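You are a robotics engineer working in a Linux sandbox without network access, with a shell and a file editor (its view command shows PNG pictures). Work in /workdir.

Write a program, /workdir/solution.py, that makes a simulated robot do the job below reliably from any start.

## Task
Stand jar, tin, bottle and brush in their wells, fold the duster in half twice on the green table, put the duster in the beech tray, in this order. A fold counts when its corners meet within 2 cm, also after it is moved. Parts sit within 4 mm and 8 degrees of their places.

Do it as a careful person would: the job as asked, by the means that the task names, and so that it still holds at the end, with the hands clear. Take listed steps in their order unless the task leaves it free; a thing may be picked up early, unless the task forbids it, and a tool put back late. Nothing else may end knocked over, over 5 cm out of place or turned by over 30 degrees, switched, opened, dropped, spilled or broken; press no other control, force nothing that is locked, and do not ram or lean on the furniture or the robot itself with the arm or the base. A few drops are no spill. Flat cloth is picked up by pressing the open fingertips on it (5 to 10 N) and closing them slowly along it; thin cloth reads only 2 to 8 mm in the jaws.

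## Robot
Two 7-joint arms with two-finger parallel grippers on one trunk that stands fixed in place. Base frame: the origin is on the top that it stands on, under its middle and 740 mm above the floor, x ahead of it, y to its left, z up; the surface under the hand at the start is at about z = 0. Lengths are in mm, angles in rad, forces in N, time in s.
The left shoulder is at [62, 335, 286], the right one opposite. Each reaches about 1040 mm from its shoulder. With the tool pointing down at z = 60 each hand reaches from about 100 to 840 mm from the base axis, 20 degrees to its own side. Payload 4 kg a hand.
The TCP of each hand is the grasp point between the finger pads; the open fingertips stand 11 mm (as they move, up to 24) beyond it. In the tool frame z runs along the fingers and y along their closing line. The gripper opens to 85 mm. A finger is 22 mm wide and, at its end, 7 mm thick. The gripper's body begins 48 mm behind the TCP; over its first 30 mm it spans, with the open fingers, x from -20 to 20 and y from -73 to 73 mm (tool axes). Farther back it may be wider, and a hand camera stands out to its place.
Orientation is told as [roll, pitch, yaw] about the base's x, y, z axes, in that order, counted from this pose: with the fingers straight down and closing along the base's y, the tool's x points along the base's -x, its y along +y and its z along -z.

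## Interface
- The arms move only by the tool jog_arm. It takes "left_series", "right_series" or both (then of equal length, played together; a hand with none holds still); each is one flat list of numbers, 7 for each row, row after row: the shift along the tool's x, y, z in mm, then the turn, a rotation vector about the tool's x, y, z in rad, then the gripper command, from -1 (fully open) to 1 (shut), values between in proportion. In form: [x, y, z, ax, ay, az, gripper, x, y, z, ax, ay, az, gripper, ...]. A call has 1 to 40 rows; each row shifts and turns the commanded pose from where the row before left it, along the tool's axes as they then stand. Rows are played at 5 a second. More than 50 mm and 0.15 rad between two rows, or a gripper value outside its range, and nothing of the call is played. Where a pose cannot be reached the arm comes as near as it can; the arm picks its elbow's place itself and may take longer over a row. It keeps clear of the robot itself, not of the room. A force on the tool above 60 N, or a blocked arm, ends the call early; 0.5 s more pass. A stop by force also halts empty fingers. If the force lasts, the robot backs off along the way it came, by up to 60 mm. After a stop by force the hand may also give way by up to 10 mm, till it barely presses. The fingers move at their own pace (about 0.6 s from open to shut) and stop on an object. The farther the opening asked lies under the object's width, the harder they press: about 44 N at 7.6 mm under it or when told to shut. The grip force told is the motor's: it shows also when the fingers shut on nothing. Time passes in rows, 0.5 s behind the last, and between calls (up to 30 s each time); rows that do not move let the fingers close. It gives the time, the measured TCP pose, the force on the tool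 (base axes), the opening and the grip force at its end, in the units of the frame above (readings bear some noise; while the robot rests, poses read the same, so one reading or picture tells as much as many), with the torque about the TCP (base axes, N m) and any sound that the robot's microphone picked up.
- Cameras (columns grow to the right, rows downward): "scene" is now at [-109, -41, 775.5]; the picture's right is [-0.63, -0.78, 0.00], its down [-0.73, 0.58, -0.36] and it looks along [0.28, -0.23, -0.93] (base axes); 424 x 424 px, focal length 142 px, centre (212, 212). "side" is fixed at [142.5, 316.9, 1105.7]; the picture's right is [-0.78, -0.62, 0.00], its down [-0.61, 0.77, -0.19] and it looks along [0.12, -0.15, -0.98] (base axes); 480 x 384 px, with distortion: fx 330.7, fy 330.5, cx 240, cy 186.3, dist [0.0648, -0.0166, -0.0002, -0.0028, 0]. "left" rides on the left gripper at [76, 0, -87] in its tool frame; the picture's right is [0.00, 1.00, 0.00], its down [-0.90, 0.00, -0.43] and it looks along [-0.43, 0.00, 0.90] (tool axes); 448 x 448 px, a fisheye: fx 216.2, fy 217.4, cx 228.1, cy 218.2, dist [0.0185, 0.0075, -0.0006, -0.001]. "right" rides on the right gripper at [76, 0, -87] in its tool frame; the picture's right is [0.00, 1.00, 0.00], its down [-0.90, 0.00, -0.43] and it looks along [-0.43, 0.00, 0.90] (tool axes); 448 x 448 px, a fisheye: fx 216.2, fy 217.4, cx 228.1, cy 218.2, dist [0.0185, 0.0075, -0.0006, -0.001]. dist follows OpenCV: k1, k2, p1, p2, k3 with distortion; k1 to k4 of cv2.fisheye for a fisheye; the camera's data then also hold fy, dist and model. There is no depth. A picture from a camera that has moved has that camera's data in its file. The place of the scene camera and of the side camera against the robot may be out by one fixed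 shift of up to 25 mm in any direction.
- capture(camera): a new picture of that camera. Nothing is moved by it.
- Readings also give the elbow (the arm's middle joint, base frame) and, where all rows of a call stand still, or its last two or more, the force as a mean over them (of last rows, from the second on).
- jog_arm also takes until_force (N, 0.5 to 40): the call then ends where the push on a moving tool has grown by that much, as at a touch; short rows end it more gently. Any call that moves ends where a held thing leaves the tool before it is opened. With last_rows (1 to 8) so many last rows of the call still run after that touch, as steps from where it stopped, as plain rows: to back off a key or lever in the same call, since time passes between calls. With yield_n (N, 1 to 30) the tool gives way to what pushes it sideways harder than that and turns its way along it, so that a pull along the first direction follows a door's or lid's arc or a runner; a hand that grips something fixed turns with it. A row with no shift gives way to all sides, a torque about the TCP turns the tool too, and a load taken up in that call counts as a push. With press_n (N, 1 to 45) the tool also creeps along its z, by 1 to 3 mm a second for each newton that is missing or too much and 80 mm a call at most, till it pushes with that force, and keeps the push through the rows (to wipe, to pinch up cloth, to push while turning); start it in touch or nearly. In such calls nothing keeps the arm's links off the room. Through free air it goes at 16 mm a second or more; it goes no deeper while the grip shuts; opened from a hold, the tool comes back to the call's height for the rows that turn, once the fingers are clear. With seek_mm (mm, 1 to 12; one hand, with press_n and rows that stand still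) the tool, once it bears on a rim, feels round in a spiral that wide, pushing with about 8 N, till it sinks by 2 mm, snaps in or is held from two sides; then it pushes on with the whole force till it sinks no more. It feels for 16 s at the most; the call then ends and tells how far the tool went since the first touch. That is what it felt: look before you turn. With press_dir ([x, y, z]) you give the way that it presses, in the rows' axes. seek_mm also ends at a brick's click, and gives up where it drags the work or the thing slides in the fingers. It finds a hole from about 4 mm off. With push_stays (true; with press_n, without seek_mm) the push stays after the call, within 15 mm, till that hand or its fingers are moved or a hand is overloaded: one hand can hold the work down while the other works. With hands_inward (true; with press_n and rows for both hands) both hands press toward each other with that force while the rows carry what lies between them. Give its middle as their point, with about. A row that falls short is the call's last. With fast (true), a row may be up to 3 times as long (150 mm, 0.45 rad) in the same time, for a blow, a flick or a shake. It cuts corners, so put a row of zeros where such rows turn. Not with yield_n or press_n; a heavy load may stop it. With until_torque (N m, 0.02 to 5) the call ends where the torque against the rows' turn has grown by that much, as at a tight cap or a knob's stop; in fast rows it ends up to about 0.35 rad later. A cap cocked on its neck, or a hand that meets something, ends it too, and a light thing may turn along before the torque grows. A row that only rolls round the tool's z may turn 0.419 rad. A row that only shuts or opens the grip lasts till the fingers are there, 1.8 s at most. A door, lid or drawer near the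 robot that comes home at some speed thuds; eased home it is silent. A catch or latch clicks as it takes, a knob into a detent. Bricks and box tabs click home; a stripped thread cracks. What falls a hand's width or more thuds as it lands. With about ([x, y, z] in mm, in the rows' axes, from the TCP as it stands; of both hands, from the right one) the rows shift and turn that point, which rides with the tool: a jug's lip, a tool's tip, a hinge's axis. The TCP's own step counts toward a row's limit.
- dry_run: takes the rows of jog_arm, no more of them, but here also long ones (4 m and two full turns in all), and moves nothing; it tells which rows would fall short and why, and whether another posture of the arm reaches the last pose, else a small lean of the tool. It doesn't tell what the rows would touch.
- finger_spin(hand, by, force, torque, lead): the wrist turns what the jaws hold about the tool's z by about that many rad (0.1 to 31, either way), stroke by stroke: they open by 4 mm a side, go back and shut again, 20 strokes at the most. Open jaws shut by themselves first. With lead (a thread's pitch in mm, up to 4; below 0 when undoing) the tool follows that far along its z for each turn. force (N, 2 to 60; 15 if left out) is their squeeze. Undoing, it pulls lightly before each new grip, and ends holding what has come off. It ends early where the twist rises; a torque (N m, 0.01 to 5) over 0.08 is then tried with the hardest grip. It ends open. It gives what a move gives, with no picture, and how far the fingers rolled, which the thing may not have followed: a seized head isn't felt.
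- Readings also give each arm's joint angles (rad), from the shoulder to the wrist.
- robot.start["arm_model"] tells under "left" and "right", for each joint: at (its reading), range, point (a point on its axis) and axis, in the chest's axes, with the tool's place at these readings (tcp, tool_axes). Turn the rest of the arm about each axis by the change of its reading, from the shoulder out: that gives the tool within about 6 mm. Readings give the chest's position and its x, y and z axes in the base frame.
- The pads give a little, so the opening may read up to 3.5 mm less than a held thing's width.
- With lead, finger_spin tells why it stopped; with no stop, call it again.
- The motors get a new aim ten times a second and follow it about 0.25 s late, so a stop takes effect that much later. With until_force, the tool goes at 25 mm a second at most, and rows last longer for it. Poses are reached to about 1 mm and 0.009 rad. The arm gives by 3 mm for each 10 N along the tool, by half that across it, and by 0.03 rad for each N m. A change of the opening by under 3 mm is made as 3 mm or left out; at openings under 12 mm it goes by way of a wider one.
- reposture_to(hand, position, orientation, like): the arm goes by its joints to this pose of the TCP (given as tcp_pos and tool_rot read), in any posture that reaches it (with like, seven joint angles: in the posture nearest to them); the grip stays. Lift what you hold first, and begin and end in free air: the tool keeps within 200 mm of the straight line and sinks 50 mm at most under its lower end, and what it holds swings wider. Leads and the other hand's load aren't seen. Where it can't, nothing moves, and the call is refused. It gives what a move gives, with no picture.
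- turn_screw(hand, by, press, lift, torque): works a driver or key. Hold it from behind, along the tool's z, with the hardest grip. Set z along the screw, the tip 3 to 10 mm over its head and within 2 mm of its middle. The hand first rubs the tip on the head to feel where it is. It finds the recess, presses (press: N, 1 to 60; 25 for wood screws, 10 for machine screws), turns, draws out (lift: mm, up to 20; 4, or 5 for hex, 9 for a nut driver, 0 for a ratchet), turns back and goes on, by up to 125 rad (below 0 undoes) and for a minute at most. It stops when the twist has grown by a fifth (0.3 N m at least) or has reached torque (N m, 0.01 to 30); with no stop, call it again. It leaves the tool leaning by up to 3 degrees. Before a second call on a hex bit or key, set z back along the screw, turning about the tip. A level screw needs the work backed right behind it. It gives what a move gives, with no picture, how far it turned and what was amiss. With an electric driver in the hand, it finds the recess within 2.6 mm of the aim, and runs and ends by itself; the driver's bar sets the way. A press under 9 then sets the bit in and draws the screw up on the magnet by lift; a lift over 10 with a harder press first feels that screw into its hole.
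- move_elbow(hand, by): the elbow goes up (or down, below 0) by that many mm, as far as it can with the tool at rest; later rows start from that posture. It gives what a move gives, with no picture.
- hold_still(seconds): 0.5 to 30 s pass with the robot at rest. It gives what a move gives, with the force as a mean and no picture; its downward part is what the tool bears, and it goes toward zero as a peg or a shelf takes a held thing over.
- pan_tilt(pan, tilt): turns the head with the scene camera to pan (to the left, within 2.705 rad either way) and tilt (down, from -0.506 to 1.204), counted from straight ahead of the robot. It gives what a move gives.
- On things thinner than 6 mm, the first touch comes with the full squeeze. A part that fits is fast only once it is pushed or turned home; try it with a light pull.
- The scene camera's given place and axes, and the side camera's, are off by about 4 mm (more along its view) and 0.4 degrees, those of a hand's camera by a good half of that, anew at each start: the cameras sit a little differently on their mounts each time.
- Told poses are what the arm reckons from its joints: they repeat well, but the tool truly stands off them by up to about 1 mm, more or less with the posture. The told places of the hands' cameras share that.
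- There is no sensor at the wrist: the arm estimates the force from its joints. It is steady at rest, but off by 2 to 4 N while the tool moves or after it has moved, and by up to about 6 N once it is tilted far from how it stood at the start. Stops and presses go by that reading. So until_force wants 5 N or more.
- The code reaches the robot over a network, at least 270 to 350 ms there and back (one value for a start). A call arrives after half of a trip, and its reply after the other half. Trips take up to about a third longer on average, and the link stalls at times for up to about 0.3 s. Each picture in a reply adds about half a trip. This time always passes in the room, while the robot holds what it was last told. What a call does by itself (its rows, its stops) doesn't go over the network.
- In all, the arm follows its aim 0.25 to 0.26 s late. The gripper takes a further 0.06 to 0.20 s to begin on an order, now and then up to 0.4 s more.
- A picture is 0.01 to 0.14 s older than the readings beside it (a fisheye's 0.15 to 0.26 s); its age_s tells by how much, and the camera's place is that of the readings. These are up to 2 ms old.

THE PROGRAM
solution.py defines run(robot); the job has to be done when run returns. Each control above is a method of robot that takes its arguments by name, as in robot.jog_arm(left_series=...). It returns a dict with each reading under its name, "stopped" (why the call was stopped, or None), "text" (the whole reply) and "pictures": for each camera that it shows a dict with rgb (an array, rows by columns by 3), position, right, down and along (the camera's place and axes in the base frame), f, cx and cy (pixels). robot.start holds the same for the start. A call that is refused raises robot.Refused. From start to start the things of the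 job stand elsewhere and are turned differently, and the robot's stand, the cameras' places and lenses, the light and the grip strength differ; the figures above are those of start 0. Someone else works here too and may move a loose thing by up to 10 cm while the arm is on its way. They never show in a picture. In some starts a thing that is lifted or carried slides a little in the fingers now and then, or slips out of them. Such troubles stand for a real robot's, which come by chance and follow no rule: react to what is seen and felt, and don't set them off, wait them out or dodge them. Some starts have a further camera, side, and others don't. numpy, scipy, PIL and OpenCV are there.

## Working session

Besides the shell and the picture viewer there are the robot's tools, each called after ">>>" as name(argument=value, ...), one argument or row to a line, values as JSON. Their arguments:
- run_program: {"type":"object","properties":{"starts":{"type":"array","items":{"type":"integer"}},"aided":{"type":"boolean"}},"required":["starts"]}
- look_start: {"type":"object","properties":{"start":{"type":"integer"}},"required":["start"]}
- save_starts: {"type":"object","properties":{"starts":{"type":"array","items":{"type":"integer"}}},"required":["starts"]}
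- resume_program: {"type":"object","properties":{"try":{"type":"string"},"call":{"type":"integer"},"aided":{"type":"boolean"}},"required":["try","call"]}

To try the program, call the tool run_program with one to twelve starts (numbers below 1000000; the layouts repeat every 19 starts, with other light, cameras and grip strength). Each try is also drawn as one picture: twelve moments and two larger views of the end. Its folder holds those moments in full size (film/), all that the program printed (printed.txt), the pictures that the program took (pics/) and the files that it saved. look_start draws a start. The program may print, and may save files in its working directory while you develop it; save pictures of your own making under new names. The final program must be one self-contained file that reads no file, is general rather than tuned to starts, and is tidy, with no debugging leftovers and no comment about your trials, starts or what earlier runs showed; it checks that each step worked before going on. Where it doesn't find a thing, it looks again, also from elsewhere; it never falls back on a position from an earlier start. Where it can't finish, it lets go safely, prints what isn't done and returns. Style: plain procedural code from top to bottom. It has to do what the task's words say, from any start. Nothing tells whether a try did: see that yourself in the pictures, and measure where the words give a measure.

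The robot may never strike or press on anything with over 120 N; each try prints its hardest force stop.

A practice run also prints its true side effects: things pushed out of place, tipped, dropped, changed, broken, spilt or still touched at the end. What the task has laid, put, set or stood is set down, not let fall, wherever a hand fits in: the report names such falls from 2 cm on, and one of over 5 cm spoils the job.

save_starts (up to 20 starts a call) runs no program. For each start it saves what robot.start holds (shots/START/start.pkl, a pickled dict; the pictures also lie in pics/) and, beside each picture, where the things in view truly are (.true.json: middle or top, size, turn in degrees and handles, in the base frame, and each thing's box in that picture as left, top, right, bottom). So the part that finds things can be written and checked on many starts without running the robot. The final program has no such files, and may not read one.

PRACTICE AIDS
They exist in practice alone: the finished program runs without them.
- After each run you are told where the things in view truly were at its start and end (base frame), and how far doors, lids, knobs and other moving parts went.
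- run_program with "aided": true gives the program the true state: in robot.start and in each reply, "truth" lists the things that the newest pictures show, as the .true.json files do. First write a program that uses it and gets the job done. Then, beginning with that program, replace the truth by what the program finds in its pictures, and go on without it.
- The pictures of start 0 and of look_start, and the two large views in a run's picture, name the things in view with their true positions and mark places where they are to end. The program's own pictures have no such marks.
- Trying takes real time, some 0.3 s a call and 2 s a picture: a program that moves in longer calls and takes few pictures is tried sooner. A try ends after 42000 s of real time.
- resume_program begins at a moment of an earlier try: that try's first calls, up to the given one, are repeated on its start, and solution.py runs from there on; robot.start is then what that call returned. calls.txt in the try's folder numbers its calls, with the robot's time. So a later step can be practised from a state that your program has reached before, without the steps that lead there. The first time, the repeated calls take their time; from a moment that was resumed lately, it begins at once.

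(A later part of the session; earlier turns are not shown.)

```bash
cd /workdir; cat src/d_vision.py src/e_survey.py
```

```text
# ---------------------------------------------------------------- cameras

# The felt's red, green and blue against its green, as logarithms.
FELT_COLOUR = np.array([-0.245, 0.0, -0.175])


def project(view, points):
    """The pixels (column, row) of points of the base frame."""
    x, y, z = np.moveaxis((np.asarray(points, float) - view["position"]) @ view["axes"], -1, 0)
    if view.get("model") == "fisheye":
        radius = np.hypot(x, y) + 1e-9
        angle = np.arctan2(radius, z)
        scale = angle * np.polyval([*view["dist"][::-1], 1], np.minimum(angle, 1.5) ** 2) / radius
    else:
        scale = 1 / np.maximum(z, 1e-3)
    return np.stack([view["f"] * x * scale + view["cx"], view.get("fy", view["f"]) * y * scale + view["cy"]], -1)


def sample(image, pixels):
    """The image's values at these pixels; 0 outside it."""
    flat = np.clip(pixels, -9, 9999).reshape(-1, 2).astype(np.float32)
    padded = np.zeros(((len(flat) // 1024 + 1) * 1024, 2), np.float32)
    padded[:len(flat)] = flat
    values = cv2.remap(image, padded.reshape(-1, 1024, 2), None, cv2.INTER_LINEAR)
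    return values.reshape(len(padded), *image.shape[2:])[:len(flat)].reshape(pixels.shape[:-1] + image.shape[2:])


def make_view(picture, camera):
    """A picture with its camera's data, and a mask of the part that the robot does not hide."""
    view = dict(picture, camera=camera, position=np.array(picture["position"], float),
                axes=Rotation.from_matrix(np.stack([picture[k] for k in ("right", "down", "along")], 1)).as_matrix(),
                rgb=np.asarray(picture["rgb"])[..., :3].astype(np.float32))
    rows, columns = view["rgb"].shape[:2]
    free = np.zeros((rows, columns), np.uint8)
    free[2:-2, 2:-2] = 1
    if camera in HANDS:
        row, column = np.mgrid[:rows, :columns]
        free[np.hypot(row - view["cy"], column - view["cx"]) > 1.1 * view["f"]] = 0
        low, aside = (row - view["cy"]) / view["f"], np.abs(column - view["cx"]) / view["f"]
        between_fingers = (aside < opening_of(camera) / 270 - 0.02) & (low < 0.5)
        free[(low > 0.07 + 0.6 * np.maximum(aside - 0.55, 0)) & ~between_fingers] = 0
        view["tool"] = pose_of(camera)[1]
        view["position"] += view["tool"] @ scene.get((camera, "mount"), np.zeros(3))
    balls = [(ball[:3], ball[3]) for ball in MAST if camera in HANDS]
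    for hand in HANDS:
        balls += list(zip(*arm_balls(hand, pose_of(hand))))[:9 if hand == camera else None]
    for middle, radius in balls:
        way = middle - view["position"]
        if way @ view["axes"][:, 2] > 1.5 * radius:
            rim = circle_edges(middle, unit(way), 1.15 * radius)[:, 0]
            cv2.fillConvexPoly(free, np.clip(project(view, rim), -3000, 3000).astype(np.int32), 0)
    view["free"] = free.astype(np.float32)
    if "table" in scene:
        balance_colours(view)
    view.update(colours_of(view["rgb"]))
    return view


def balance_colours(view):
    """Take the camera's colour cast out of a view, going by the felt."""
    points = grid(scene["table"][0], 750, 10).reshape(-1, 3)
    points = points[(box_distance(points, scene["table"]) < -50) & (unit(points - view["position"])[:, 2] < -0.6)]
    pixels = project(view, points)
    logs = np.log(sample(view["rgb"], pixels[sample(view["free"], pixels) > 0.9]) + 6)
    casts = logs - logs[:, 1:2] - FELT_COLOUR
    casts = casts[norm(casts) < 0.25]
    if len(casts) > 400:
        scene[view["camera"], "cast"] = np.median(casts, 0)
    view["rgb"] = np.maximum((view["rgb"] + 6) * np.exp(-scene.get((view["camera"], "cast"), 0.0)) - 6, 0).astype(np.float32)


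def capture(camera):
    return make_view(arm["robot"].capture(camera=camera)["pictures"][camera], camera)


def above(value, limit, softness):
    """A soft step from 0 to 1 where the value passes the limit."""
    return 0.5 + 0.5 * np.tanh((value - limit) / softness)


def colours_of(rgb):
    """For each colour that matters here, how surely (0 to 1) each pixel shows it."""
    red, light, blue = np.moveaxis(np.log(rgb + 6), -1, 0)
    red, blue = red - light, blue - light
    plain = above(red, -0.09, 0.04) * above(-red, -0.2, 0.06) * above(blue, -0.33, 0.08) * above(-blue, -0.1, 0.05)
    return {"felt": above(-red, 0.14, 0.07) * above(-blue, -0.05, 0.06) * above(blue - red, -0.1, 0.1),
            "wood": above(red, 0.04, 0.07) * above(red - blue, 0.25, 0.1),
            "blue": above(blue, 0.1, 0.06) * above(blue - red, 0.25, 0.1),
            "red": above(red, 0.5, 0.15) * above(red + blue, 0.4, 0.15),
            "yellow": above(-blue - 1.6 * red, 0.22, 0.1) * above(red, -0.06, 0.04) * above(light, 4.3, 0.2),
            "amber": above(red, 0.3, 0.1) * above(-red - blue, -0.45, 0.15) * above(-light, -4.9, 0.2),
            "pale": plain * above(light, 4.65, 0.15),
            "black": plain * above(-light, -4.7, 0.15),
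            "dark": above(-light, -4.45, 0.2)}


def look_at(target, distance, hands=HANDS, slant=0.0, side=None, spin=None):
    """Take a picture with a hand's camera this far from the target.

    As nearly as the arm can, it looks down at this slant, from this side, with the hand spun this far.
    """
    facings, leans, sides = (a.ravel() for a in np.meshgrid(np.arange(20) * np.pi / 10, [0.0, 0.1, 0.2, 0.35, 0.55, 0.75],
                                                            np.arange(12) * np.pi / 6))
    best = None
    for hand in hands:
        bearing = angle_of(target - SHOULDER[hand])
        axes = tool_axes(bearing + facings, leans[:, None] * heading(bearing + sides))
        poses = target - axes[..., 2] * distance - axes @ CAMERA_AT, axes
        points, spins = in_base(poses, np.concatenate([hand_hull(85), arm[hand, "load"]])), wrap(facings)
        costs = (3 * pose_cost(hand, poses) + np.abs(leans - slant)
                 + tight(np.minimum(things_gap(points), points[..., 2].min(-1)), 15, 30)
                 + 0.03 * np.abs(spins - to_polar(hand, pose_of(hand))[5]) + norm(poses[0] - pose_of(hand)[0]) / 5000
                 + (0.1 * spins ** 2 if spin is None else 0.5 * np.abs(spins - spin))
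                 + (0 if side is None else 0.2 * np.abs(wrap(bearing + sides - side))))
        index = np.argmin(costs)
        if best is None or costs[index] < best[0]:
            best = costs[index], hand, (poses[0][index], axes[index])
    cost, hand, pose = best
    if cost > 4:
        raise Trouble("no camera can be brought there")
    go(hand, pose, opening=None if len(arm[hand, "load"]) else 85.0)
    return capture(hand)


def grid(middle, half, step, z=0.0):
    """Points of a level square; the first index runs along x, the second along y."""
    steps = np.arange(-half, half + step / 2, step)
    return at_height(np.stack(np.meshgrid(middle[0] + steps, middle[1] + steps, indexing="ij"), -1), z)


def seen_from_above(views, points, *colours, spread=0):
    """How surely these points show each colour, as a mean over the views that see them; 0 where none does."""
    total, weights = 0.0, 0.0
    for view in views:
        pixels, way = project(view, points), points - view["position"]
        weight = sample(view["free"], pixels) * (view["f"] * unit(way)[..., 2] / norm(way)) ** 4
        images = [ndimage.maximum_filter(view[colour], 1 + 2 * spread) for colour in colours]
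        total, weights = total + np.array([sample(image, pixels) for image in images]) * weight, weights + weight
    return total / (weights + 1e-6)


def inside(along, beside, length, width, step=4.0):
    """1 inside a rectangle and 0 outside it, with a soft edge."""
    return (np.clip((length / 2 - np.abs(along)) / step + 0.5, 0, 1)
            * np.clip((width / 2 - np.abs(beside)) / step + 0.5, 0, 1))


def best_match(maps, points, areas, reach, angles, allowed=True):
    """Slide and turn a pattern, one area for each map, to where the maps' means over the areas are greatest."""
    step = points[1, 0, 0] - points[0, 0, 0]
    offsets = grid((0, 0), step * math.ceil(reach / step), step)
    best = (-np.inf, None, None)
    for angle in angles:
        kernels = areas(offsets @ heading(angle), offsets @ across(heading(angle)))
        score = sum(cv2.filter2D(values.astype(np.float32), -1, (kernel / kernel.sum()).astype(np.float32),
                                 borderType=cv2.BORDER_CONSTANT) for values, kernel in zip(maps, kernels)) / len(maps)
        score = np.where(allowed, score, -1)
        index = np.unravel_index(np.argmax(score), score.shape)
        if score[index] > best[0]:
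            best = float(score[index]), points[index], float(angle)
    return best


def circle_edges(middle, axis, radius):
    """Points round a circle, and its direction at each."""
    first = unit(np.cross(axis, [0.3, 0.5, 0.8]))
    angles = np.linspace(0, 2 * np.pi, int(1.5 * radius) + 8, endpoint=False)[:, None]
    spokes = np.cos(angles) * first + np.sin(angles) * np.cross(axis, first)
    return np.stack([middle + radius * spokes, np.cross(axis, spokes)], 1)


def box_edges(box, z):
    """Points round a level rectangle, and its direction at each."""
    middle, angle, length, width = box
    edges = []
    for quarter, (long, wide) in enumerate([(length, width), (width, length)] * 2):
        way = heading(angle + quarter * np.pi / 2)
        edges += [(at_height(middle, z) + way * s + across(way) * wide / 2, way) for s in np.arange(2 - long / 2, long / 2, 4)]
    return np.array(edges)


def snap(view, edges, pivot, reach, swing=0.0, rise=False):
    """Shift a thing's edges, and turn them about the pivot, until they lie on steps of colour.

    Gives the mean contrast across the edges, the shift and the turn.
    """
    edges = edges[sample(view["free"], project(view, edges[:, 0])) > 0.9]
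    if len(edges) < 12:
        return 0.0, np.zeros(3), 0.0
    rays = edges[:, 0] - view["position"]
    sideways = unit(np.cross(edges[:, 1], rays)) * norm(rays)[:, None] / view["f"]
    sides = edges[:, 0] - pivot + np.array([sideways, -sideways])
    image = cv2.GaussianBlur(np.sqrt(view["rgb"]), (0, 0), 0.6)

    def contrast(shifts, angle):
        values = sample(image, project(view, sides @ turn(UP * angle).T + pivot + shifts[:, None, None]))
        return np.log1p(norm(values[:, 0] - values[:, 1])).mean(-1)

    shifts = grid((0, 0), reach, 1.0).reshape(-1, 3)
    angles = np.linspace(-swing, swing, 1 + 2 * math.ceil(swing * norm(sides).max() / 2))
    table = np.array([contrast(shifts, angle) for angle in angles])
    row, column = np.unravel_index(np.argmax(table), table.shape)
    start, scale = np.r_[shifts[column], angles[row]], np.array([1, 1, 2.0 * rise, 0.01 * (swing > 0)])
    fit = minimize(lambda p: -contrast((start + p * scale)[None, :3], start[3] + p[3] * scale[3])[0], np.zeros(4),
                   method="Nelder-Mead", options=dict(initial_simplex=np.eye(5, 4), xatol=0.03, fatol=1e-4))
    found = start + fit.x * scale
    return -fit.fun, found[:3], found[3]


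# ---------------------------------------------------------------- the table and what stands on it

TABLE_SIZE, TABLE_BORDER = (1400.0, 800.0), 25.0
HOLDER_SIZE, HOLDER_TOP, WELL_FLOOR = (205.0, 68.0), 28.0, 8.0
BOARD_SIZE, BOARD_TOP = (210.0, 100.0), 8.0
TRAY_SIZE, TRAY_TOP, TRAY_FLOOR = (205.0, 205.0), 26.0, 4.0

# The four things from foot to top, as bands: (height at its start, at its end, radius at its start, at its end, colour).
BANDS = {"jar": [(0, 41, 23, 23, "pale"), (41, 54, 22, 22, "black")],
         "tin": [(0, 19, 19, 19, "yellow"), (19, 43, 19, 19, "pale"), (43, 60, 19, 19, "yellow"), (60, 69, 18, 18, "pale")],
         "bottle": [(0, 18, 15, 15, "amber"), (18, 46, 15, 15, "pale"), (46, 56, 15, 15, "amber"),
                    (56, 68, 15, 8, "amber"), (68, 84, 9, 9, "black")],
         "brush": [(0, 52, 11, 11, "red"), (52, 63, 9, 9, None), (63, 84, 9, 12, "pale"), (84, 90, 12, 10, "pale")]}
RADIUS = {name: bands[0][2] for name, bands in BANDS.items()}
HEIGHT = {name: bands[-1][1] for name, bands in BANDS.items()}
WELL_AT = {"jar": -69.9, "tin": -14.7, "bottle": 33.8, "brush": 77.2}


def find_table(views, angles):
    """Fit the table's felt into the views."""
    length, width = np.array(TABLE_SIZE) - 2 * TABLE_BORDER
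    points = grid((0, 0), 1300, 10)
    felt, wood = seen_from_above(views, points, "felt", "wood")
    score, middle, angle = best_match([felt - wood], points, lambda a, b: [inside(a, b, length, width, 10)], 790, angles)
    if score < 0.3:
        raise Trouble("the green table is not in view")
    scene["table"] = middle, angle, *TABLE_SIZE


def keep_box(name, match, size, height, least):
    score, middle, angle = match
    if score < least:
        raise Trouble(f"the {name} is not in view")
    scene["solids"][name] = (at_height(middle), angle, *size), height


def move_holder(middle, angle):
    """Note the holder's place, and that of the things in it."""
    filled = [name for name in BANDS if in_well(name)]
    scene["solids"]["holder"] = (at_height(middle), angle, *HOLDER_SIZE), HOLDER_TOP
    for name in filled:
        keep_item(name, well_of(name), UP)


def find_holder(views, middle, half):
    """Find the holder: a wooden bar with four dark wells, with felt round it."""
    def areas(along, beside):
        wells = sum(np.clip((RADIUS[name] - np.hypot(along - at, beside)) / 3 + 0.5, 0, 1) for name, at in WELL_AT.items())
        top = inside(along, beside, *HOLDER_SIZE)
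        return top - wells, wells, inside(along, beside, *np.add(HOLDER_SIZE, 30)) - top

    points = grid(middle, half, 3, HOLDER_TOP)
    felt, wood, dark = seen_from_above(views, points, "felt", "wood", "dark")
    filled = any(in_well(name) for name in BANDS)
    angles = scene["solids"]["holder"][0][1] + np.radians(np.arange(-40, 41, 4)) if filled else np.radians(np.arange(0, 360, 4))
    score, middle, angle = best_match([wood * (1 - dark), dark * (1 - felt), felt], points, areas, 130, angles)
    if score < (0.4 if filled else 0.5):
        raise Trouble("the holder is not in view")
    move_holder(middle, angle)


def find_board(views, middle, half):
    """Find the board: a pale top with a narrow wooden rim."""
    def areas(along, beside):
        top, whole = inside(along, beside, *np.subtract(BOARD_SIZE, 10)), inside(along, beside, *BOARD_SIZE)
        return top, whole - top, inside(along, beside, *np.add(BOARD_SIZE, 24)) - whole

    points = grid(middle, half, 3, BOARD_TOP)
    felt, wood, pale = seen_from_above(views, points, "felt", "wood", "pale")
    match = best_match([pale - felt, wood, felt], points, areas, 135, np.radians(np.arange(0, 180, 3)))
    keep_box("board", match, BOARD_SIZE, BOARD_TOP, 0.4)


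def find_tray(views, middle, half):
    """Find the tray: a square of light wood with felt, the duster or the table's border round it."""
    def areas(along, beside):
        whole = inside(along, beside, *TRAY_SIZE)
        return whole, inside(along, beside, *np.add(TRAY_SIZE, 24)) - whole

    points = grid(middle, half, 3, TRAY_TOP - 6)
    felt, wood, pale, dark, blue = seen_from_above(views, points, "felt", "wood", "pale", "dark", "blue")
    depth = -box_distance(points, scene["table"])
    maps = np.minimum(wood + pale, 1) * (1 - dark) - felt, np.where(depth < TABLE_BORDER + 10, 0.7, np.minimum(felt + blue, 1))
    match = best_match(maps, points, areas, 165, np.radians(np.arange(0, 90, 2)), depth > 70)
    keep_box("tray", match, TRAY_SIZE, TRAY_TOP, 0.55)


def largest_part(mask):
    labels, count = ndimage.label(mask)
    return labels == 1 + np.argmax(np.bincount(labels.ravel(), minlength=count + 2)[1:])


def find_duster(views, middle, half):
    """Find the box that holds the duster: the largest blue patch on the table."""
    points = grid(middle, half, 5, 15)
    blue = (seen_from_above(views, points, "blue")[0] > 0.5) & (box_distance(points, scene["table"]) < 0)
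    blue = largest_part(ndimage.binary_closing(blue & (feet_gap(points) > 5), iterations=3))
    if blue.sum() < 200:
        raise Trouble("the duster is not in view")
    centre, size, degrees = cv2.minAreaRect(points[blue][:, :2].astype(np.float32))
    scene["solids"]["duster"] = (at_height(centre), math.radians(degrees), *size), 80.0


def well_of(name):
    middle, angle = scene["solids"]["holder"][0][:2]
    return at_height(middle + heading(angle) * WELL_AT[name], WELL_FLOOR)


def fit_holder(view, reach=8.0, rise=False):
    """Fit the holder's rim and its empty wells to a close view. Gives the contrast, the middle of its top and its angle."""
    box = scene["solids"]["holder"][0]
    edges = [circle_edges(at_height(well_of(name), HOLDER_TOP), UP, RADIUS[name] + 1) for name in BANDS if not in_well(name)]
    middle = at_height(box[0], HOLDER_TOP)
    contrast, shift, angle = snap(view, np.concatenate(edges + [box_edges(box, HOLDER_TOP)]), middle, reach, reach / 130, rise)
    return contrast, middle + shift, box[1] + angle


def ground(points, margin=0.0):
    """The height of what a thing would rest on at these points, leaving the wells aside."""
    under = [box_distance(points, scene["solids"][name][0]) < margin for name in ("holder", "board", "tray")]
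    return np.select(under, [HOLDER_TOP, BOARD_TOP, TRAY_FLOOR], 0.0)


def lying_foot(name, middles, axis):
    """The middle of the thing's foot when it lies along the axis with its middle over these points."""
    under = [ground(middles + axis * s * HEIGHT[name]) for s in (-0.35, 0, 0.35)]
    return at_height(middles, np.maximum(under[1], (under[0] + under[2]) / 2) + RADIUS[name]) - axis * HEIGHT[name] / 2


def in_well(name):
    return name in scene and scene[name][1][2] > 0.9 and norm((scene[name][0] - well_of(name))[:2]) < 7


def keep_item(name, foot, axis):
    """Note where a thing stands or lies: the middle of its foot, and the way to its top."""
    scene[name] = foot, axis
    width, lying = 2 * RADIUS[name], axis[2] < 0.5
    box = foot + axis * HEIGHT[name] / 2, angle_of(axis), HEIGHT[name] if lying else width, width
    scene["solids"][name] = box, foot[2] + (RADIUS[name] if lying else HEIGHT[name])


def item_scores(name, views, feet, axis):
    """How well (0 to 1) the views show the thing's colours on it and not beside it, were its foot at these places."""
    bands = [band for band in BANDS[name] if band[4]]
    totals, weights = ({band[4]: 0.0 for band in bands} for _ in range(2))
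    top, top_radius = feet + axis * HEIGHT[name], bands[-1][3]
    for view in views:
        way = view["position"] - (feet + top) / 2
        along = unit(way) @ axis
        toward = unit(unit(way) - axis * along[:, None])
        side = np.cross(axis, toward)
        spokes = np.array([toward + side, toward * 1.4, toward - side]) / 1.4
        beyond = top + 7 * axis - toward * (top_radius + 5) * along[:, None]
        patches = [([top + spokes * top_radius * s for s in (-0.7, 0.7)],
                    [beyond, top + side * (top_radius + 6), top - side * (top_radius + 6)],
                    bands[-1][4], np.maximum(along, 0) ** 2)]
        for low, high, wide, narrow, colour in bands:
            on = [feet + axis * (low + (high - low) * s) + spokes * (wide + (narrow - wide) * s) for s in (0.25, 0.75)]
            off = [feet + axis * (low + high) / 2 + side * (wide + 6) * s for s in (-1, 1)] + [beyond] * (high == HEIGHT[name])
            patches.append((on, off, colour, (1 - along ** 2) * (high - low) / 20))
        for on, off, colour, size in patches:
            on = np.concatenate(on)
            pixels = project(view, on)
            weight = sample(view["free"], pixels) * size * (400 / norm(way)) ** 4
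            weight *= (on[..., 2] > HOLDER_TOP) | (box_distance(on, scene["solids"]["holder"][0]) > 0)
            spill = sample(view[colour], project(view, off)).mean(0)
            totals[colour] += np.sum(sample(view[colour], pixels) * weight, 0) * (1 - 0.6 * spill)
            weights[colour] += np.sum(weight, 0)
    return np.prod([totals[colour] / (weights[colour] + 0.2) + 0.01 for colour in totals], 0) ** (1 / len(totals))


def find_item(name, views, middle, half):
    """Find one of the four things, standing or lying."""
    points = grid(middle, half, 4).reshape(-1, 3)
    points = points[(box_distance(points, scene["table"]) < 10) & (feet_gap(points) > 15)]
    for other in BANDS:
        if other != name and other in scene:
            points = points[box_distance(points, scene["solids"][other][0]) > 0]
    feet = at_height(points, np.where(norm((points - well_of(name))[:, :2]) < 12, WELL_FLOOR, ground(points, 6.0)))
    scores = item_scores(name, views, feet, UP)
    best = scores.max(), feet[np.argmax(scores)], UP
    middles = feet + UP * RADIUS[name]
    likely = np.prod(seen_from_above(views, middles, *{band[4] for band in BANDS[name] if band[4]}, spread=7), 0)
    middles = middles[np.argsort(-likely)[:600]]
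    for axis in heading(np.radians(np.arange(0, 360, 10))):
        feet = lying_foot(name, middles, axis)
        scores = item_scores(name, views, feet, axis)
        if scores.max() > best[0]:
            best = scores.max(), feet[np.argmax(scores)], axis
    if best[0] < 0.3:
        raise Trouble(f"the {name} is not in view")
    keep_item(name, *best[1:])
    return best[0]


def fit_item(name, view, reach=8.0):
    """Fit the thing's outline and bands to a close view. Gives the contrast, its foot and its axis."""
    foot, axis = scene[name]
    heights, radii = np.array([[band[:2], band[2:4]] for band in BANDS[name]], float).transpose(1, 0, 2).reshape(2, -1)
    middle = foot + axis * HEIGHT[name] / 2
    edges = [circle_edges(foot + axis * z, axis, r) for z, r in sorted(set(zip(heights, radii)))]
    side = np.cross(axis, unit(middle - view["position"]))
    if norm(side) > 0.35:
        edges += [[(foot + axis * z + sign * unit(side) * np.interp(z, heights, radii), axis)
                   for z in np.arange(2, HEIGHT[name], 3)] for sign in (-1, 1)]
    edges = np.concatenate(edges)
    sight = edges[:, :1] + unit(view["position"] - edges[:, :1]) * np.arange(2, 100, 2)[:, None] - foot
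    hidden = norm(np.cross(sight, axis)) < np.interp(sight @ axis, heights, radii, left=0, right=0) - 0.3
    sunk = (edges[:, 0, 2] < HOLDER_TOP) & (box_distance(edges[:, 0], scene["solids"]["holder"][0]) < 0)
    contrast, shift, angle = snap(view, edges[~hidden.any(1) & ~sunk], middle, reach, 0.25 * (axis[2] < 0.5))
    axis = turn(UP * angle) @ axis
    return contrast, middle + shift - axis * HEIGHT[name] / 2, axis


def sweep_table():
    """Pictures of all of the table that the hands can reach."""
    views = []
    for hand in HANDS:
        outermost = to_polar(hand, scene["park"][hand])[0]
        for bearing in np.linspace(-SIDE[hand] * 0.9, min(1.3, abs(outermost)) * SIDE[hand], 3):
            pose = from_polar(hand, [bearing, 370, 400, -0.15, 0, 0])
            if box_distance(pose[0], scene["table"]) < 60:
                go(hand, pose, opening=85.0)
                views.append(capture(hand))
    return views


def survey():
    """Find everything on the table."""
    views = sweep_table()
    find_table(views, scene["table"][1] + np.radians(np.arange(-3, 3.1, 0.75)))
    middle = scene["table"][0]
    for find in (find_holder, find_board, find_tray, find_duster):
        find(views, middle, 750)
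    board = scene["solids"]["board"][0][0]
    for hand in HANDS[::-1]:
        views.append(look_at(board + UP * 30, 320, slant=0.55, side=angle_of(SHOULDER[hand] - board)))
    loose = [name for name in ("tin", "brush", "jar", "bottle") if not in_well(name)]
    for name in loose:
        scene.pop(name, None)
    for name in loose:
        find_item(name, views, middle, 750)
        scene[name, "views"] = views


def begin(robot):
    """Take in the state at the start and bring both arms to their parks."""
    arm.clear()
    scene.clear()
    arm["robot"], scene["solids"] = robot, {}
    note(robot.start)
    for hand in HANDS:
        arm[hand, "opening"], arm[hand, "load"], arm[hand, "missed"] = 85.0, NO_LOAD, []
    views = [make_view(picture, camera) for camera, picture in robot.start["pictures"].items() if camera != "side"]
    find_table(views, np.radians(np.arange(0, 180, 1.5)))
    choose_parks()
    for hand in sorted(HANDS, key=lambda h: -SIDE[h] * pose_of(h)[0][1]):
        reposture(hand, scene["park"][hand])
```

```bash
cd /workdir; cat src/f_items.py; cat dev/brief.py dev/t21.py dev/lib.py dev/crops.py
```

```text
# ---------------------------------------------------------------- jar, tin, bottle and brush

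UPRIGHT = turn(np.arange(24)[:, None] * np.pi / 12 * UP)


def look_at_holder(hand, spin=None):
    """Look straight down on the holder and fit it. Gives the view, the middle of its top and its angle."""
    for _ in range(3):
        middle = at_height(scene["solids"]["holder"][0][0], HOLDER_TOP)
        view = look_at(middle, 240, [hand], spin=spin)
        contrast, found, angle = fit_holder(view, rise=True)
        print("holder", round(contrast, 2), (found - middle).round(1))  # DEBUG
        if contrast > 0.9 and abs(found[2] - HOLDER_TOP) < 12:
            move_holder(found, angle)
            return view, found, angle
        find_holder([view], middle, 270)
    raise Trouble("the holder cannot be made out")


def calibrate(hand):
    """Find how the hand's camera sits on its mount, from two opposite views of the holder."""
    if (hand, "mount") in scene:
        return
    looks = [look_at_holder(hand, spin) for spin in (-1.4, 1.4)]
    terms = [np.c_[view["tool"], -np.eye(3, 2)] for view, _, _ in looks] + [0.05 * np.eye(3, 5)]
    targets = [UP * HOLDER_TOP - found for _, found, _ in looks] + [np.zeros(3)]
    solution = np.linalg.lstsq(np.concatenate(terms), np.concatenate(targets), rcond=None)[0]
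    print("mount", hand, solution.round(1))  # DEBUG
    if norm(solution[:3]) > 12:
        raise Trouble("the two views of the holder do not agree")
    scene[hand, "mount"] = solution[:3]
    move_holder(solution[3:], looks[0][2] + wrap(looks[1][2] - looks[0][2]) / 2)


def item_hull(name, grip):
    """Points round the thing in the tool's frame, when it is held with this grip."""
    points = [circle_edges(UP * z, UP, RADIUS[name])[::3, 0] for z in (0, HEIGHT[name] / 2, HEIGHT[name])]
    return (np.concatenate(points) - grip[0]) @ grip[1]


def lying_frames(axes, sign):
    """The frames of a lying thing: x up or down, z toward its top."""
    return np.stack([sign * UP + 0 * axes, sign * np.cross(axes, UP), axes], -1)


def grips_of(name, leans):
    """Ways to take the thing as it is: the tool's pose in the thing's own frame, the frames it may count in, a cost."""
    axis, radius = scene[name][1], RADIUS[name]
    if axis[2] > 0.5:
        return [(tip_pose(UP * (27 + 11 * abs(pitch)), tool_axes(0.0, (pitch, 0, 0)), 2 * radius), UPRIGHT, 2 * abs(pitch))
                for pitch in (0.0, -0.2, 0.2, -0.4, 0.4)]
    return [(tip_pose(np.array([-sign * (radius - spare - 11 * math.sin(abs(lean))), 0, 0.43 * HEIGHT[name]]),
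                      tool_axes(0.0, (sign * (np.pi / 2 - lean), 0, 0)), 2 * radius),
             lying_frames(axis[None], sign), 0.3 * abs(lean - np.mean(leans)) + (spare - 3) / 10)
            for sign in (-1, 1) for lean in leans for spare in (3, 8, 11) if spare + 5 * abs(lean) < radius]


def grip_pose(foot, frames, grip):
    return foot + frames @ grip[0], frames @ grip[1]


def grip_cost(hand, name, poses, opening):
    """How hard it is to stand at these poses round the thing with the fingers this far open."""
    points = in_base(poses, hand_hull(opening))
    spin = wrap(facing_of(poses[1]) - angle_of(poses[0] - SHOULDER[hand]))
    return (pose_cost(hand, poses) + tight(things_gap(points, (name, "board", "holder")), 3, 16) + 0.02 * spin ** 2
            + tight(things_gap(points, set(scene["solids"]) - {"board", "holder"}), 0.5, 3)
            + tight(points[..., 16:, 2].min(-1), 5, 15))


def free_spots(name):
    """Places on the felt with room round them, from which a hand can take the thing on to its well."""
    spots = grid(scene[name][0], 400, 40).reshape(-1, 3)
    spots = spots[(things_gap(spots[:, None], (name,)) > 80) & (ground(spots) == 0)
                  & (box_distance(spots, scene["table"]) < -90) & (feet_gap(spots) > 110)]
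    costs = []
    for hand in HANDS:
        ends = np.concatenate([spots, well_of(name)[None]]) + UP * 50
        cost = pose_cost(hand, (ends, tool_axes(angle_of(ends - SHOULDER[hand]))))
        costs.append(cost[:-1] + cost[-1])
    costs = np.min(costs, 0) + norm(spots - scene[name][0]) / 1500
    return [(spots[index], costs[index]) for index in np.argsort(costs)[:25]]


def plan_move(name, hands, goals, lying=False):
    """The easiest way to take the thing and stand or lay it on one of the goals (place, cost)."""
    best = {"cost": np.inf}
    for hand in hands:
        for grip, frames, extra in grips_of(name, np.arange(-0.4, 0.41, 0.2) if lying else np.arange(0.4, 1.11, 0.1)):
            takes = grip_pose(scene[name][0], frames, grip)
            take_costs = grip_cost(hand, name, takes, 2 * RADIUS[name] + 22) + extra + 0.1 * ((hand, "mount") not in scene)
            take = np.argmin(take_costs)
            for place, place_cost in goals:
                if take_costs[take] + place_cost >= best["cost"]:
                    break
                foot, ends = place, UPRIGHT
                if lying:
                    axis = across(unit(at_height(place - SHOULDER[hand]))) * SIDE[hand]
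                    foot, ends = lying_foot(name, place, axis), lying_frames(axis[None], frames[0, 2, 0])
                put_costs = grip_cost(hand, name, grip_pose(foot, ends, grip), 2 * RADIUS[name] + 14)
                if take_costs[take] + place_cost + put_costs.min() < best["cost"]:
                    best = dict(cost=take_costs[take] + place_cost + put_costs.min(), hand=hand, grip=grip, foot=foot,
                                take=(takes[0][take], takes[1][take]), frame=ends[np.argmin(put_costs)])
    return best


def well_cost(name):
    """How hard the standing thing's well is to get at, with the best hand and grip."""
    return min(extra + grip_cost(hand, name, grip_pose(well_of(name), frames, grip), 2 * RADIUS[name] + 14).min()
               for hand in HANDS for grip, frames, extra in grips_of(name, ()))


def plan_for(name, hands=HANDS):
    """Into the well if that can be done; else upright onto the felt; else laid so that it can be set upright next."""
    standing = scene[name][1][2] > 0.5
    plans = [dict(plan_move(name, hands, [(well_of(name), 0.0)]), to_well=True)] if standing else []
    if not standing or plans[0]["cost"] > 1:
        detour = 1 + well_cost(name) if standing else 0
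        plans.append(plan_move(name, hands, [(spot, cost + detour) for spot, cost in free_spots(name)]))
    if not standing and plans[0]["cost"] > 1.2:
        plans.append(plan_move(name, hands, [(spot, cost + 1) for spot, cost in free_spots(name)], lying=True))
    return min(plans, key=lambda option: option["cost"])


def nudge_item(name, hand):
    """Push a lying thing along its axis, with shut fingers, until there is room round it."""
    foot, axis = scene[name]
    middle, options = foot + axis * HEIGHT[name] / 2, []
    for way, aside, length in itertools.product((axis, -axis), (-5, 0, 5), range(30, 181, 15)):
        first = at_height(middle - way * (HEIGHT[name] / 2 + 18) + across(way) * aside, BOARD_TOP + 4)
        tips = first + way * np.linspace(0, length + 18, 10)[:, None]
        end = middle + way * (length + np.linspace(-0.5, 0.5, 5)[:, None] * HEIGHT[name])
        room = min(things_gap(at_height(end, HOLDER_TOP / 2), (name,)), feet_gap(end).min() - 60, -box_distance(end, scene["table"]).max())
        for quarter in range(4):
            poses = tip_pose(tips, tool_axes(np.full(len(tips), angle_of(way) + quarter * np.pi / 2)), 8.0)
            cost = grip_cost(hand, name, poses, 8.0).max() + tight(room - RADIUS[name], 15, 30) + length / 300 + abs(aside) / 50
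            options.append((cost, list(zip(*poses))))
    cost, poses = min(options, key=lambda option: option[0])
    print("nudge", name, round(cost, 2), poses[0][0].round(), poses[-1][0].round())  # DEBUG
    if cost > 4 or axis[2] > 0.5:
        raise Trouble(f"no hand can get at the {name}")
    go(hand, shifted(poses[0], UP * 90), opening=8.0)
    if move(hand, poses[0], until_force=8):
        move(hand, poses[-1], until_force=8)
    move(hand, shifted(pose_of(hand), UP * 110))
    scene["surveyed"] = False


def look_at_item(name, hand):
    """Look straight down on the thing and note exactly where it is."""
    foot, axis = scene[name]
    middle = foot + axis * HEIGHT[name] / 2
    view = look_at(at_height(middle, scene["solids"][name][1]), 210, [hand])
    score = find_item(name, scene[name, "views"] + [view], middle, 24)
    contrast, foot, axis = fit_item(name, view)
    print("top", name, round(score, 2), round(contrast, 2), (foot + axis * HEIGHT[name] / 2).round(1), axis.round(2))  # DEBUG
    if contrast < 0.4:
        raise Trouble(f"the {name} is not where it was")
    keep_item(name, foot, axis)


def pick_item(name, plan):
    """Take the thing, after a last look at it from between the fingers."""
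    hand, take, width = plan["hand"], plan["take"], 2 * RADIUS[name]
    standing = scene[name][1][2] > 0.5
    go(hand, shifted(take, -take[1][:, 2] * (HEIGHT[name] - 10 if standing else 60)), opening=min(width + 36, 85.0))
    view = capture(hand)
    contrast, foot, axis = fit_item(name, view)
    score = item_scores(name, [view], foot[None], axis)[0]
    print("near", name, round(score, 2), round(contrast, 2), (foot - scene[name][0]).round(1))  # DEBUG
    if contrast + score < (1.1 if standing else 0.7) or norm(np.cross(foot - scene[name][0], axis)) > 6.5:
        raise Trouble(f"the {name} is not where it was")
    if not move(hand, take, opening=width + 22, until_force=8):
        if norm(pose_of(hand)[0] - take[0]) > 7:
            raise Trouble(f"the fingers met something on their way to the {name}")
        move(hand, shifted(pose_of(hand), UP * 2))
    set_opening(hand, width - 8, 3)
    print("held", name, opening_of(hand), arm["readings"][hand + "_finger_force"])  # DEBUG
    if abs(opening_of(hand) - width + 1) > 4:
        raise Trouble(f"the {name} is not in the fingers")
    arm[hand, "load"] = item_hull(name, plan["grip"])
    del scene["solids"][name], scene[name]


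def check_hold(name, hand):
    if opening_of(hand) < 2 * RADIUS[name] - 5.5:
        raise Trouble(f"the {name} has slipped out of the fingers")


def foot_height(plan):
    """How high the foot of the held thing is."""
    position, axes = pose_of(plan["hand"])
    return (position - axes @ plan["grip"][1].T @ plan["grip"][0])[2]


def release_item(name, hand, foot, axis):
    """Let go of the thing and rise clear of it."""
    set_opening(hand, 2 * RADIUS[name] + 14, 2)
    arm[hand, "load"] = NO_LOAD
    keep_item(name, foot, axis)
    move(hand, shifted(pose_of(hand), UP * HEIGHT[name]))


def set_on_felt(name, plan):
    hand, put = plan["hand"], grip_pose(plan["foot"], plan["frame"], plan["grip"])
    go(hand, shifted(put, UP * 25), lowest=put[0][2] + 25)
    check_hold(name, hand)
    move(hand, shifted(put, -UP * 6), until_force=5)
    print("stood", round(foot_height(plan), 1))  # DEBUG
    release_item(name, hand, plan["foot"], plan["frame"][:, 2])


def stand_in_well(name, plan):
    """Lower the held thing into its well, feeling for the well if it meets the rim."""
    hand = plan["hand"]
    for attempt in range(4):
        if attempt:
            look_at_holder(hand)
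        frames = turn(UP * scene["solids"]["holder"][0][1]) @ UPRIGHT
        puts = grip_pose(well_of(name), frames, plan["grip"])
        inward = unit(at_height(scene["solids"]["holder"][0][0] - well_of(name)))
        frame = frames[np.argmin(grip_cost(hand, name, puts, 2 * RADIUS[name] + 14) - 0.15 * frames[..., 0] @ inward)]
        over = shifted(grip_pose(well_of(name), frame, plan["grip"]), UP * 42)
        go(hand, over, lowest=over[0][2])
        check_hold(name, hand)
        contrast, middle, _ = fit_holder(capture(hand), 4.0)
        shift = norm((middle - scene["solids"]["holder"][0][0])[:2])
        print("over", name, round(contrast, 2), (middle - scene["solids"]["holder"][0][0]).round(1))  # DEBUG
        if contrast < 0.6 or shift > 3:
            continue
        move(hand, shifted(over, -UP * 48), until_force=7)
        height = foot_height(plan)
        print("down", round(height, 1), arm["readings"][hand + "_contact_force"])  # DEBUG
        if height > HOLDER_TOP - 5:
            move(hand, *[pose_of(hand)] * 3, press_n=10, seek_mm=5, press_dir=(-UP @ pose_of(hand)[1]).tolist())
            print("seek", round(foot_height(plan), 1), arm["readings"][hand + "_contact_force"])  # DEBUG
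        elif height > WELL_FLOOR + 2:
            move(hand, shifted(pose_of(hand), UP * (WELL_FLOOR - 4 - height)), until_force=10)
        check_hold(name, hand)
        if foot_height(plan) < max(HOLDER_TOP - 10, height - 12):
            release_item(name, hand, well_of(name), UP)
            return
        move(hand, over)
    raise Trouble(f"the {name} does not go into its well")


def check_well(name, hand):
    """Look whether the thing stands in its well."""
    view = look_at_holder(hand)[0]
    contrast, foot, _ = fit_item(name, view)
    print("well", name, round(contrast, 2), (foot - well_of(name)).round(1))  # DEBUG
    if contrast < 0.4 or norm(foot - well_of(name)) > 6.5:
        del scene[name]
        raise Trouble(f"the {name} is not seen in its well")


def move_item(name):
    """Take the thing one step on: into its well, upright onto the felt, or out of a tight place."""
    hand = plan_for(name)["hand"]
    calibrate(hand)
    look_at_item(name, hand)
    plan = plan_for(name, [hand])
    print("plan", name, hand, round(plan["cost"], 2), plan.get("to_well"), lean_of(plan["take"][1]).round(2))  # DEBUG
    if plan["cost"] > 4:
        nudge_item(name, hand)
    elif plan.get("to_well"):
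        pick_item(name, plan)
        stand_in_well(name, plan)
        check_well(name, hand)
    else:
        pick_item(name, plan)
        set_on_felt(name, plan)
        scene[name, "views"] = [look_at(scene["solids"][name][0][0], 280, [hand], slant=0.55)]


def free_hands():
    """Set down what the hands hold, open them and lift them clear."""
    for hand in HANDS:
        if arm[hand, "opening"] < 50 and opening_of(hand) > 0.5:
            if len(arm[hand, "load"]) and opening_of(hand) > arm[hand, "opening"] + 2.5:
                points = in_base(pose_of(hand), np.concatenate([arm[hand, "load"], hand_hull(60)]))
                shifts = grid((0, 0), 160, 20).reshape(-1, 3)
                lowered = points - UP * points[:, 2].min() + shifts[:, None]
                clear = (things_gap(lowered) > 10) & (box_distance(lowered[:, 0], scene["table"]) < -50)
                move(hand, shifted(pose_of(hand), UP * max(0, 110 - points[:, 2].min())))
                move(hand, shifted(pose_of(hand), shifts[np.argmin(norm(shifts) + 1000 * ~clear)]))
            move(hand, shifted(pose_of(hand), -UP * max(pose_of(hand)[0][2] - 24, 0)), until_force=6)
        arm[hand, "load"] = NO_LOAD
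        if arm[hand, "opening"] < 85:
            set_opening(hand, min(opening_of(hand) + 20, 85.0), 2)
        if pose_of(hand)[0][2] < 150:
            move(hand, (at_height(pose_of(hand)[0], 160), pose_of(hand)[1]))


def stand_in_wells():
    """Stand the four things in their wells, in their order."""
    failures = 0
    for _ in range(24):
        try:
            if not scene.get("surveyed"):
                survey()
                scene["surveyed"] = True
            waiting = [name for name in BANDS if not in_well(name)]
            if not waiting:
                return
            move_item(waiting[0])
        except Trouble as trouble:
            failures, scene["surveyed"] = failures + 1, False
            print(f"Looking again: {trouble}.")
            free_hands()
            if failures > 8:
                break
    raise Trouble("not all four things could be stood in their wells")
import sys,re
for run in sys.argv[1:]:
    L=open(f'/workdir/runs/{run}/log.txt').read().split('\n'); i=[k for k,l in enumerate(L) if '== items' in l]
    out=[]
    for l in L[i[0] if i else 0:]:
        if l.startswith('sight'): m=re.match(r'sight v0*(\d+) t=(\d+) area (\S+)',l); out.append(f'| {m[1]}:{m[3][1:] if m[3][0]=="0" else "1."}')
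        elif l.startswith('pair'): p=l.split(); out.append(f'P{p[2]}/{float(p[1]):.1f}')
        elif l.startswith('hang'): out.append('H'+l[5])
        elif l.startswith('to tray'): out.append('T')
        elif l.startswith('lifted'): out.append(l[7:].replace(' ',''))
        elif l.startswith('carry'): out.append('slip' if 'left the tool' in l else 'FORCE' if 'force' in l else 'reach')
        elif l.startswith(('Looking again','Again')): out.append('<'+l.split(':',1)[1].strip()[4:34]+'>')
        elif '== flat' in l: out.append('FLAT')
        elif l.startswith('sort '): out.append('sort')
    print(run[4:],' '.join(out),'\n')
exec(open('/workdir/dev/lay.py').read())
import builtins
ims=[]
for h in HANDS: arm[h,'missed']=[]
for i in ([int(a) for a in sys.argv[1:]] or range(19)):
    t0=time.time(); T=true_scene(i); im,P,box=plot(.2); expect_duster(np.array([350.,0,0]))
    e,w,c=pair_lanes(SPREAD); mm=e-w*132; L=e,w,c+np.minimum(line_cost(mm,across(w),FIRST_FOLD),.5+line_cost(mm,w,FIRST_FOLD)); best={'cost':np.inf}
    for k in np.argsort(L[2])[:3]:
        e,w=L[0][k],L[1][k]; m=e-w*130; a=across(w)
        p=plan_pair((m+a*100,m-a*100),(-a,a),-w,SPREAD,*L); best=min(best,p,key=lambda o:o['cost'])
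    out=f'{i}: spread {L[2].min():.1f}/{best["cost"]:.1f}'
    if best['cost']<np.inf:
        w=best['way']; m=at_height(best['middle'])+w*5; a=across(w); box((m,angle_of(w),312,312),(255,80,0)); cv2.arrowedLine(im,P(m),P(m+w*150),(255,80,0)); expect_duster(m)
        p=plan_first_fold([(0,np.array([m-a*132,m+a*132]),w),(6,np.array([m-w*132,m+w*132]),a)]); out+=f' first {p.get("floor",0):.1f}/{p["cost"]:.1f}'
        if p['cost']<np.inf:
            w=p['way']; m=at_height(p['middle'])+w*8; box((m,angle_of(w),156,312),(255,255,0)); expect_duster(m); cv2.arrowedLine(im,P(m),P(m+w*80),(255,255,0))
            p=plan_second_fold(dict(inward=w,edge=m-w*78,fold=m+w*78)); out+=f' second {p["cost"]:.1f}'
            if p['cost']<np.inf:
                w2=p['way']; m=at_height(p['middle'])+w2*10; box((m,angle_of(w2),156,156),(255,0,255)); expect_duster(m); cv2.arrowedLine(im,P(m),P(m+w2*80),(255,0,255))
                out+=f' sw {wrap(angle_of(p["lines"][-1])-angle_of(p["lines"][0])):.1f} lean {[lean_of(p["take"][h][1])[:2].round(1).tolist() for h in HANDS]}'
                line=p['lines'][-1]*np.sign(p['lines'][0]@w); d=unit(w2+line)
                p=plan_stowing(m-d*90,-d); out+=f' stow {p["hand"]} {p["cost"]:.1f} {lean_of(p["take"][1])[:2].round(1)} {lean_of(p["path"][1][-1])[:2].round(1)}'
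                cv2.arrowedLine(im,P(tips_of(p['path'])[0]),P(tips_of(p['path'])[-1]),(255,0,255))
    print(out,f'{time.time()-t0:.0f}s',flush=True)
    cv2.putText(im,str(i),(3,14),0,.5,(255,255,255)); ims.append(im[:240])
sheet(ims,5,scale=.85)
import glob,pickle,sys,json,os,time
sys.path.insert(0,'/workdir/dev')
for _f in sorted(glob.glob('/workdir/src/[a-y]_*.py')): exec(compile(open(_f).read(),_f,'exec'))
from layouts import load
def start_views(i):
    s=pickle.load(open(f'/workdir/shots/{i}/start.pkl','rb')); note(s)
    return {c:make_view(p,c) for c,p in s['pictures'].items()}
def bgr(im): return np.clip(im,0,255).astype(np.uint8)[...,::-1].copy()
def sheet(ims,n,out='/workdir/out/t.png',scale=1):
    H=max(i.shape[0] for i in ims); W=max(i.shape[1] for i in ims)
    ims=[cv2.copyMakeBorder(i,0,H-i.shape[0],0,W-i.shape[1],0) for i in ims]
    while len(ims)%n: ims.append(ims[0]*0)
    im=np.vstack([np.hstack(ims[k:k+n]) for k in range(0,len(ims),n)])
    cv2.imwrite(out,cv2.resize(im,None,fx=scale,fy=scale,interpolation=cv2.INTER_AREA if scale<1 else cv2.INTER_CUBIC))
def pkl(path):
    d=pickle.load(open(path,'rb')); note(d['readings']); scene.update(d['scene']); v=make_view(d['picture'],d['camera']); v['truth']=d.get('truth'); return v
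def run_views(run,ks=None):
    fs=sorted(glob.glob(f'/workdir/runs/{run}/v*.pkl'))
    return [pkl(f) for k,f in enumerate(fs,1) if ks is None or k in ks]
_h=open('/workdir/dev/harness.py').read(); exec(_h[_h.index('def draw_sight'):_h.index('# end of shared') if '# end of shared' in _h else None])
def duster_truth(v):
    T=v['truth']; T=T['things'] if isinstance(T,dict) else T
    return [t for t in T if t['name']=='duster'][0]
def old_sight(run,k):
    v=pkl(f'/workdir/runs/{run}/v{k:03d}.pkl'); t=duster_truth(v)
    return read_duster(v,at_height(np.array(t['centre']))),np.array(t['own_corners'])
# crops.py columns scale half_mm run:k,k,k ...
exec(open('/workdir/dev/lib.py').read())
n,sc,half=int(sys.argv[1]),float(sys.argv[2]),float(sys.argv[3]); ims=[]
for a in sys.argv[4:]:
    run,ks=a.split(':')
    ks=[k for part in ks.split(',') for k in (range(int(part.split('-')[0]),int(part.split('-')[-1])+1))]
    for k in ks:
        v=pkl(f'/workdir/runs/{run}/v{k:03d}.pkl')
        try: t=duster_truth(v); C=np.array(t['own_corners']); c=np.array(t['centre'])
        except Exception: C=[]; c=scene['solids']['duster'][0][0]
        st=half/150; P=grid(c,half,st,3); im=bgr(sample(v['rgb'],project(v,P))[::-1,::-1])
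        for i,q in enumerate(C):
            p=tuple(int(x) for x in (P[-1,-1]-q)[1::-1]/st); cv2.circle(im,p,2,(255,0,255),-1); cv2.putText(im,f'{i}z{q[2]:.0f}',(min(p[0]+3,265),p[1]+(i-1)*3),0,.35,(0,255,255))
        cv2.putText(im,f'{run.split("start")[1]} {k}',(2,12),0,.45,(255,255,255)); ims.append(im)
sheet(ims,n,scale=sc)
```

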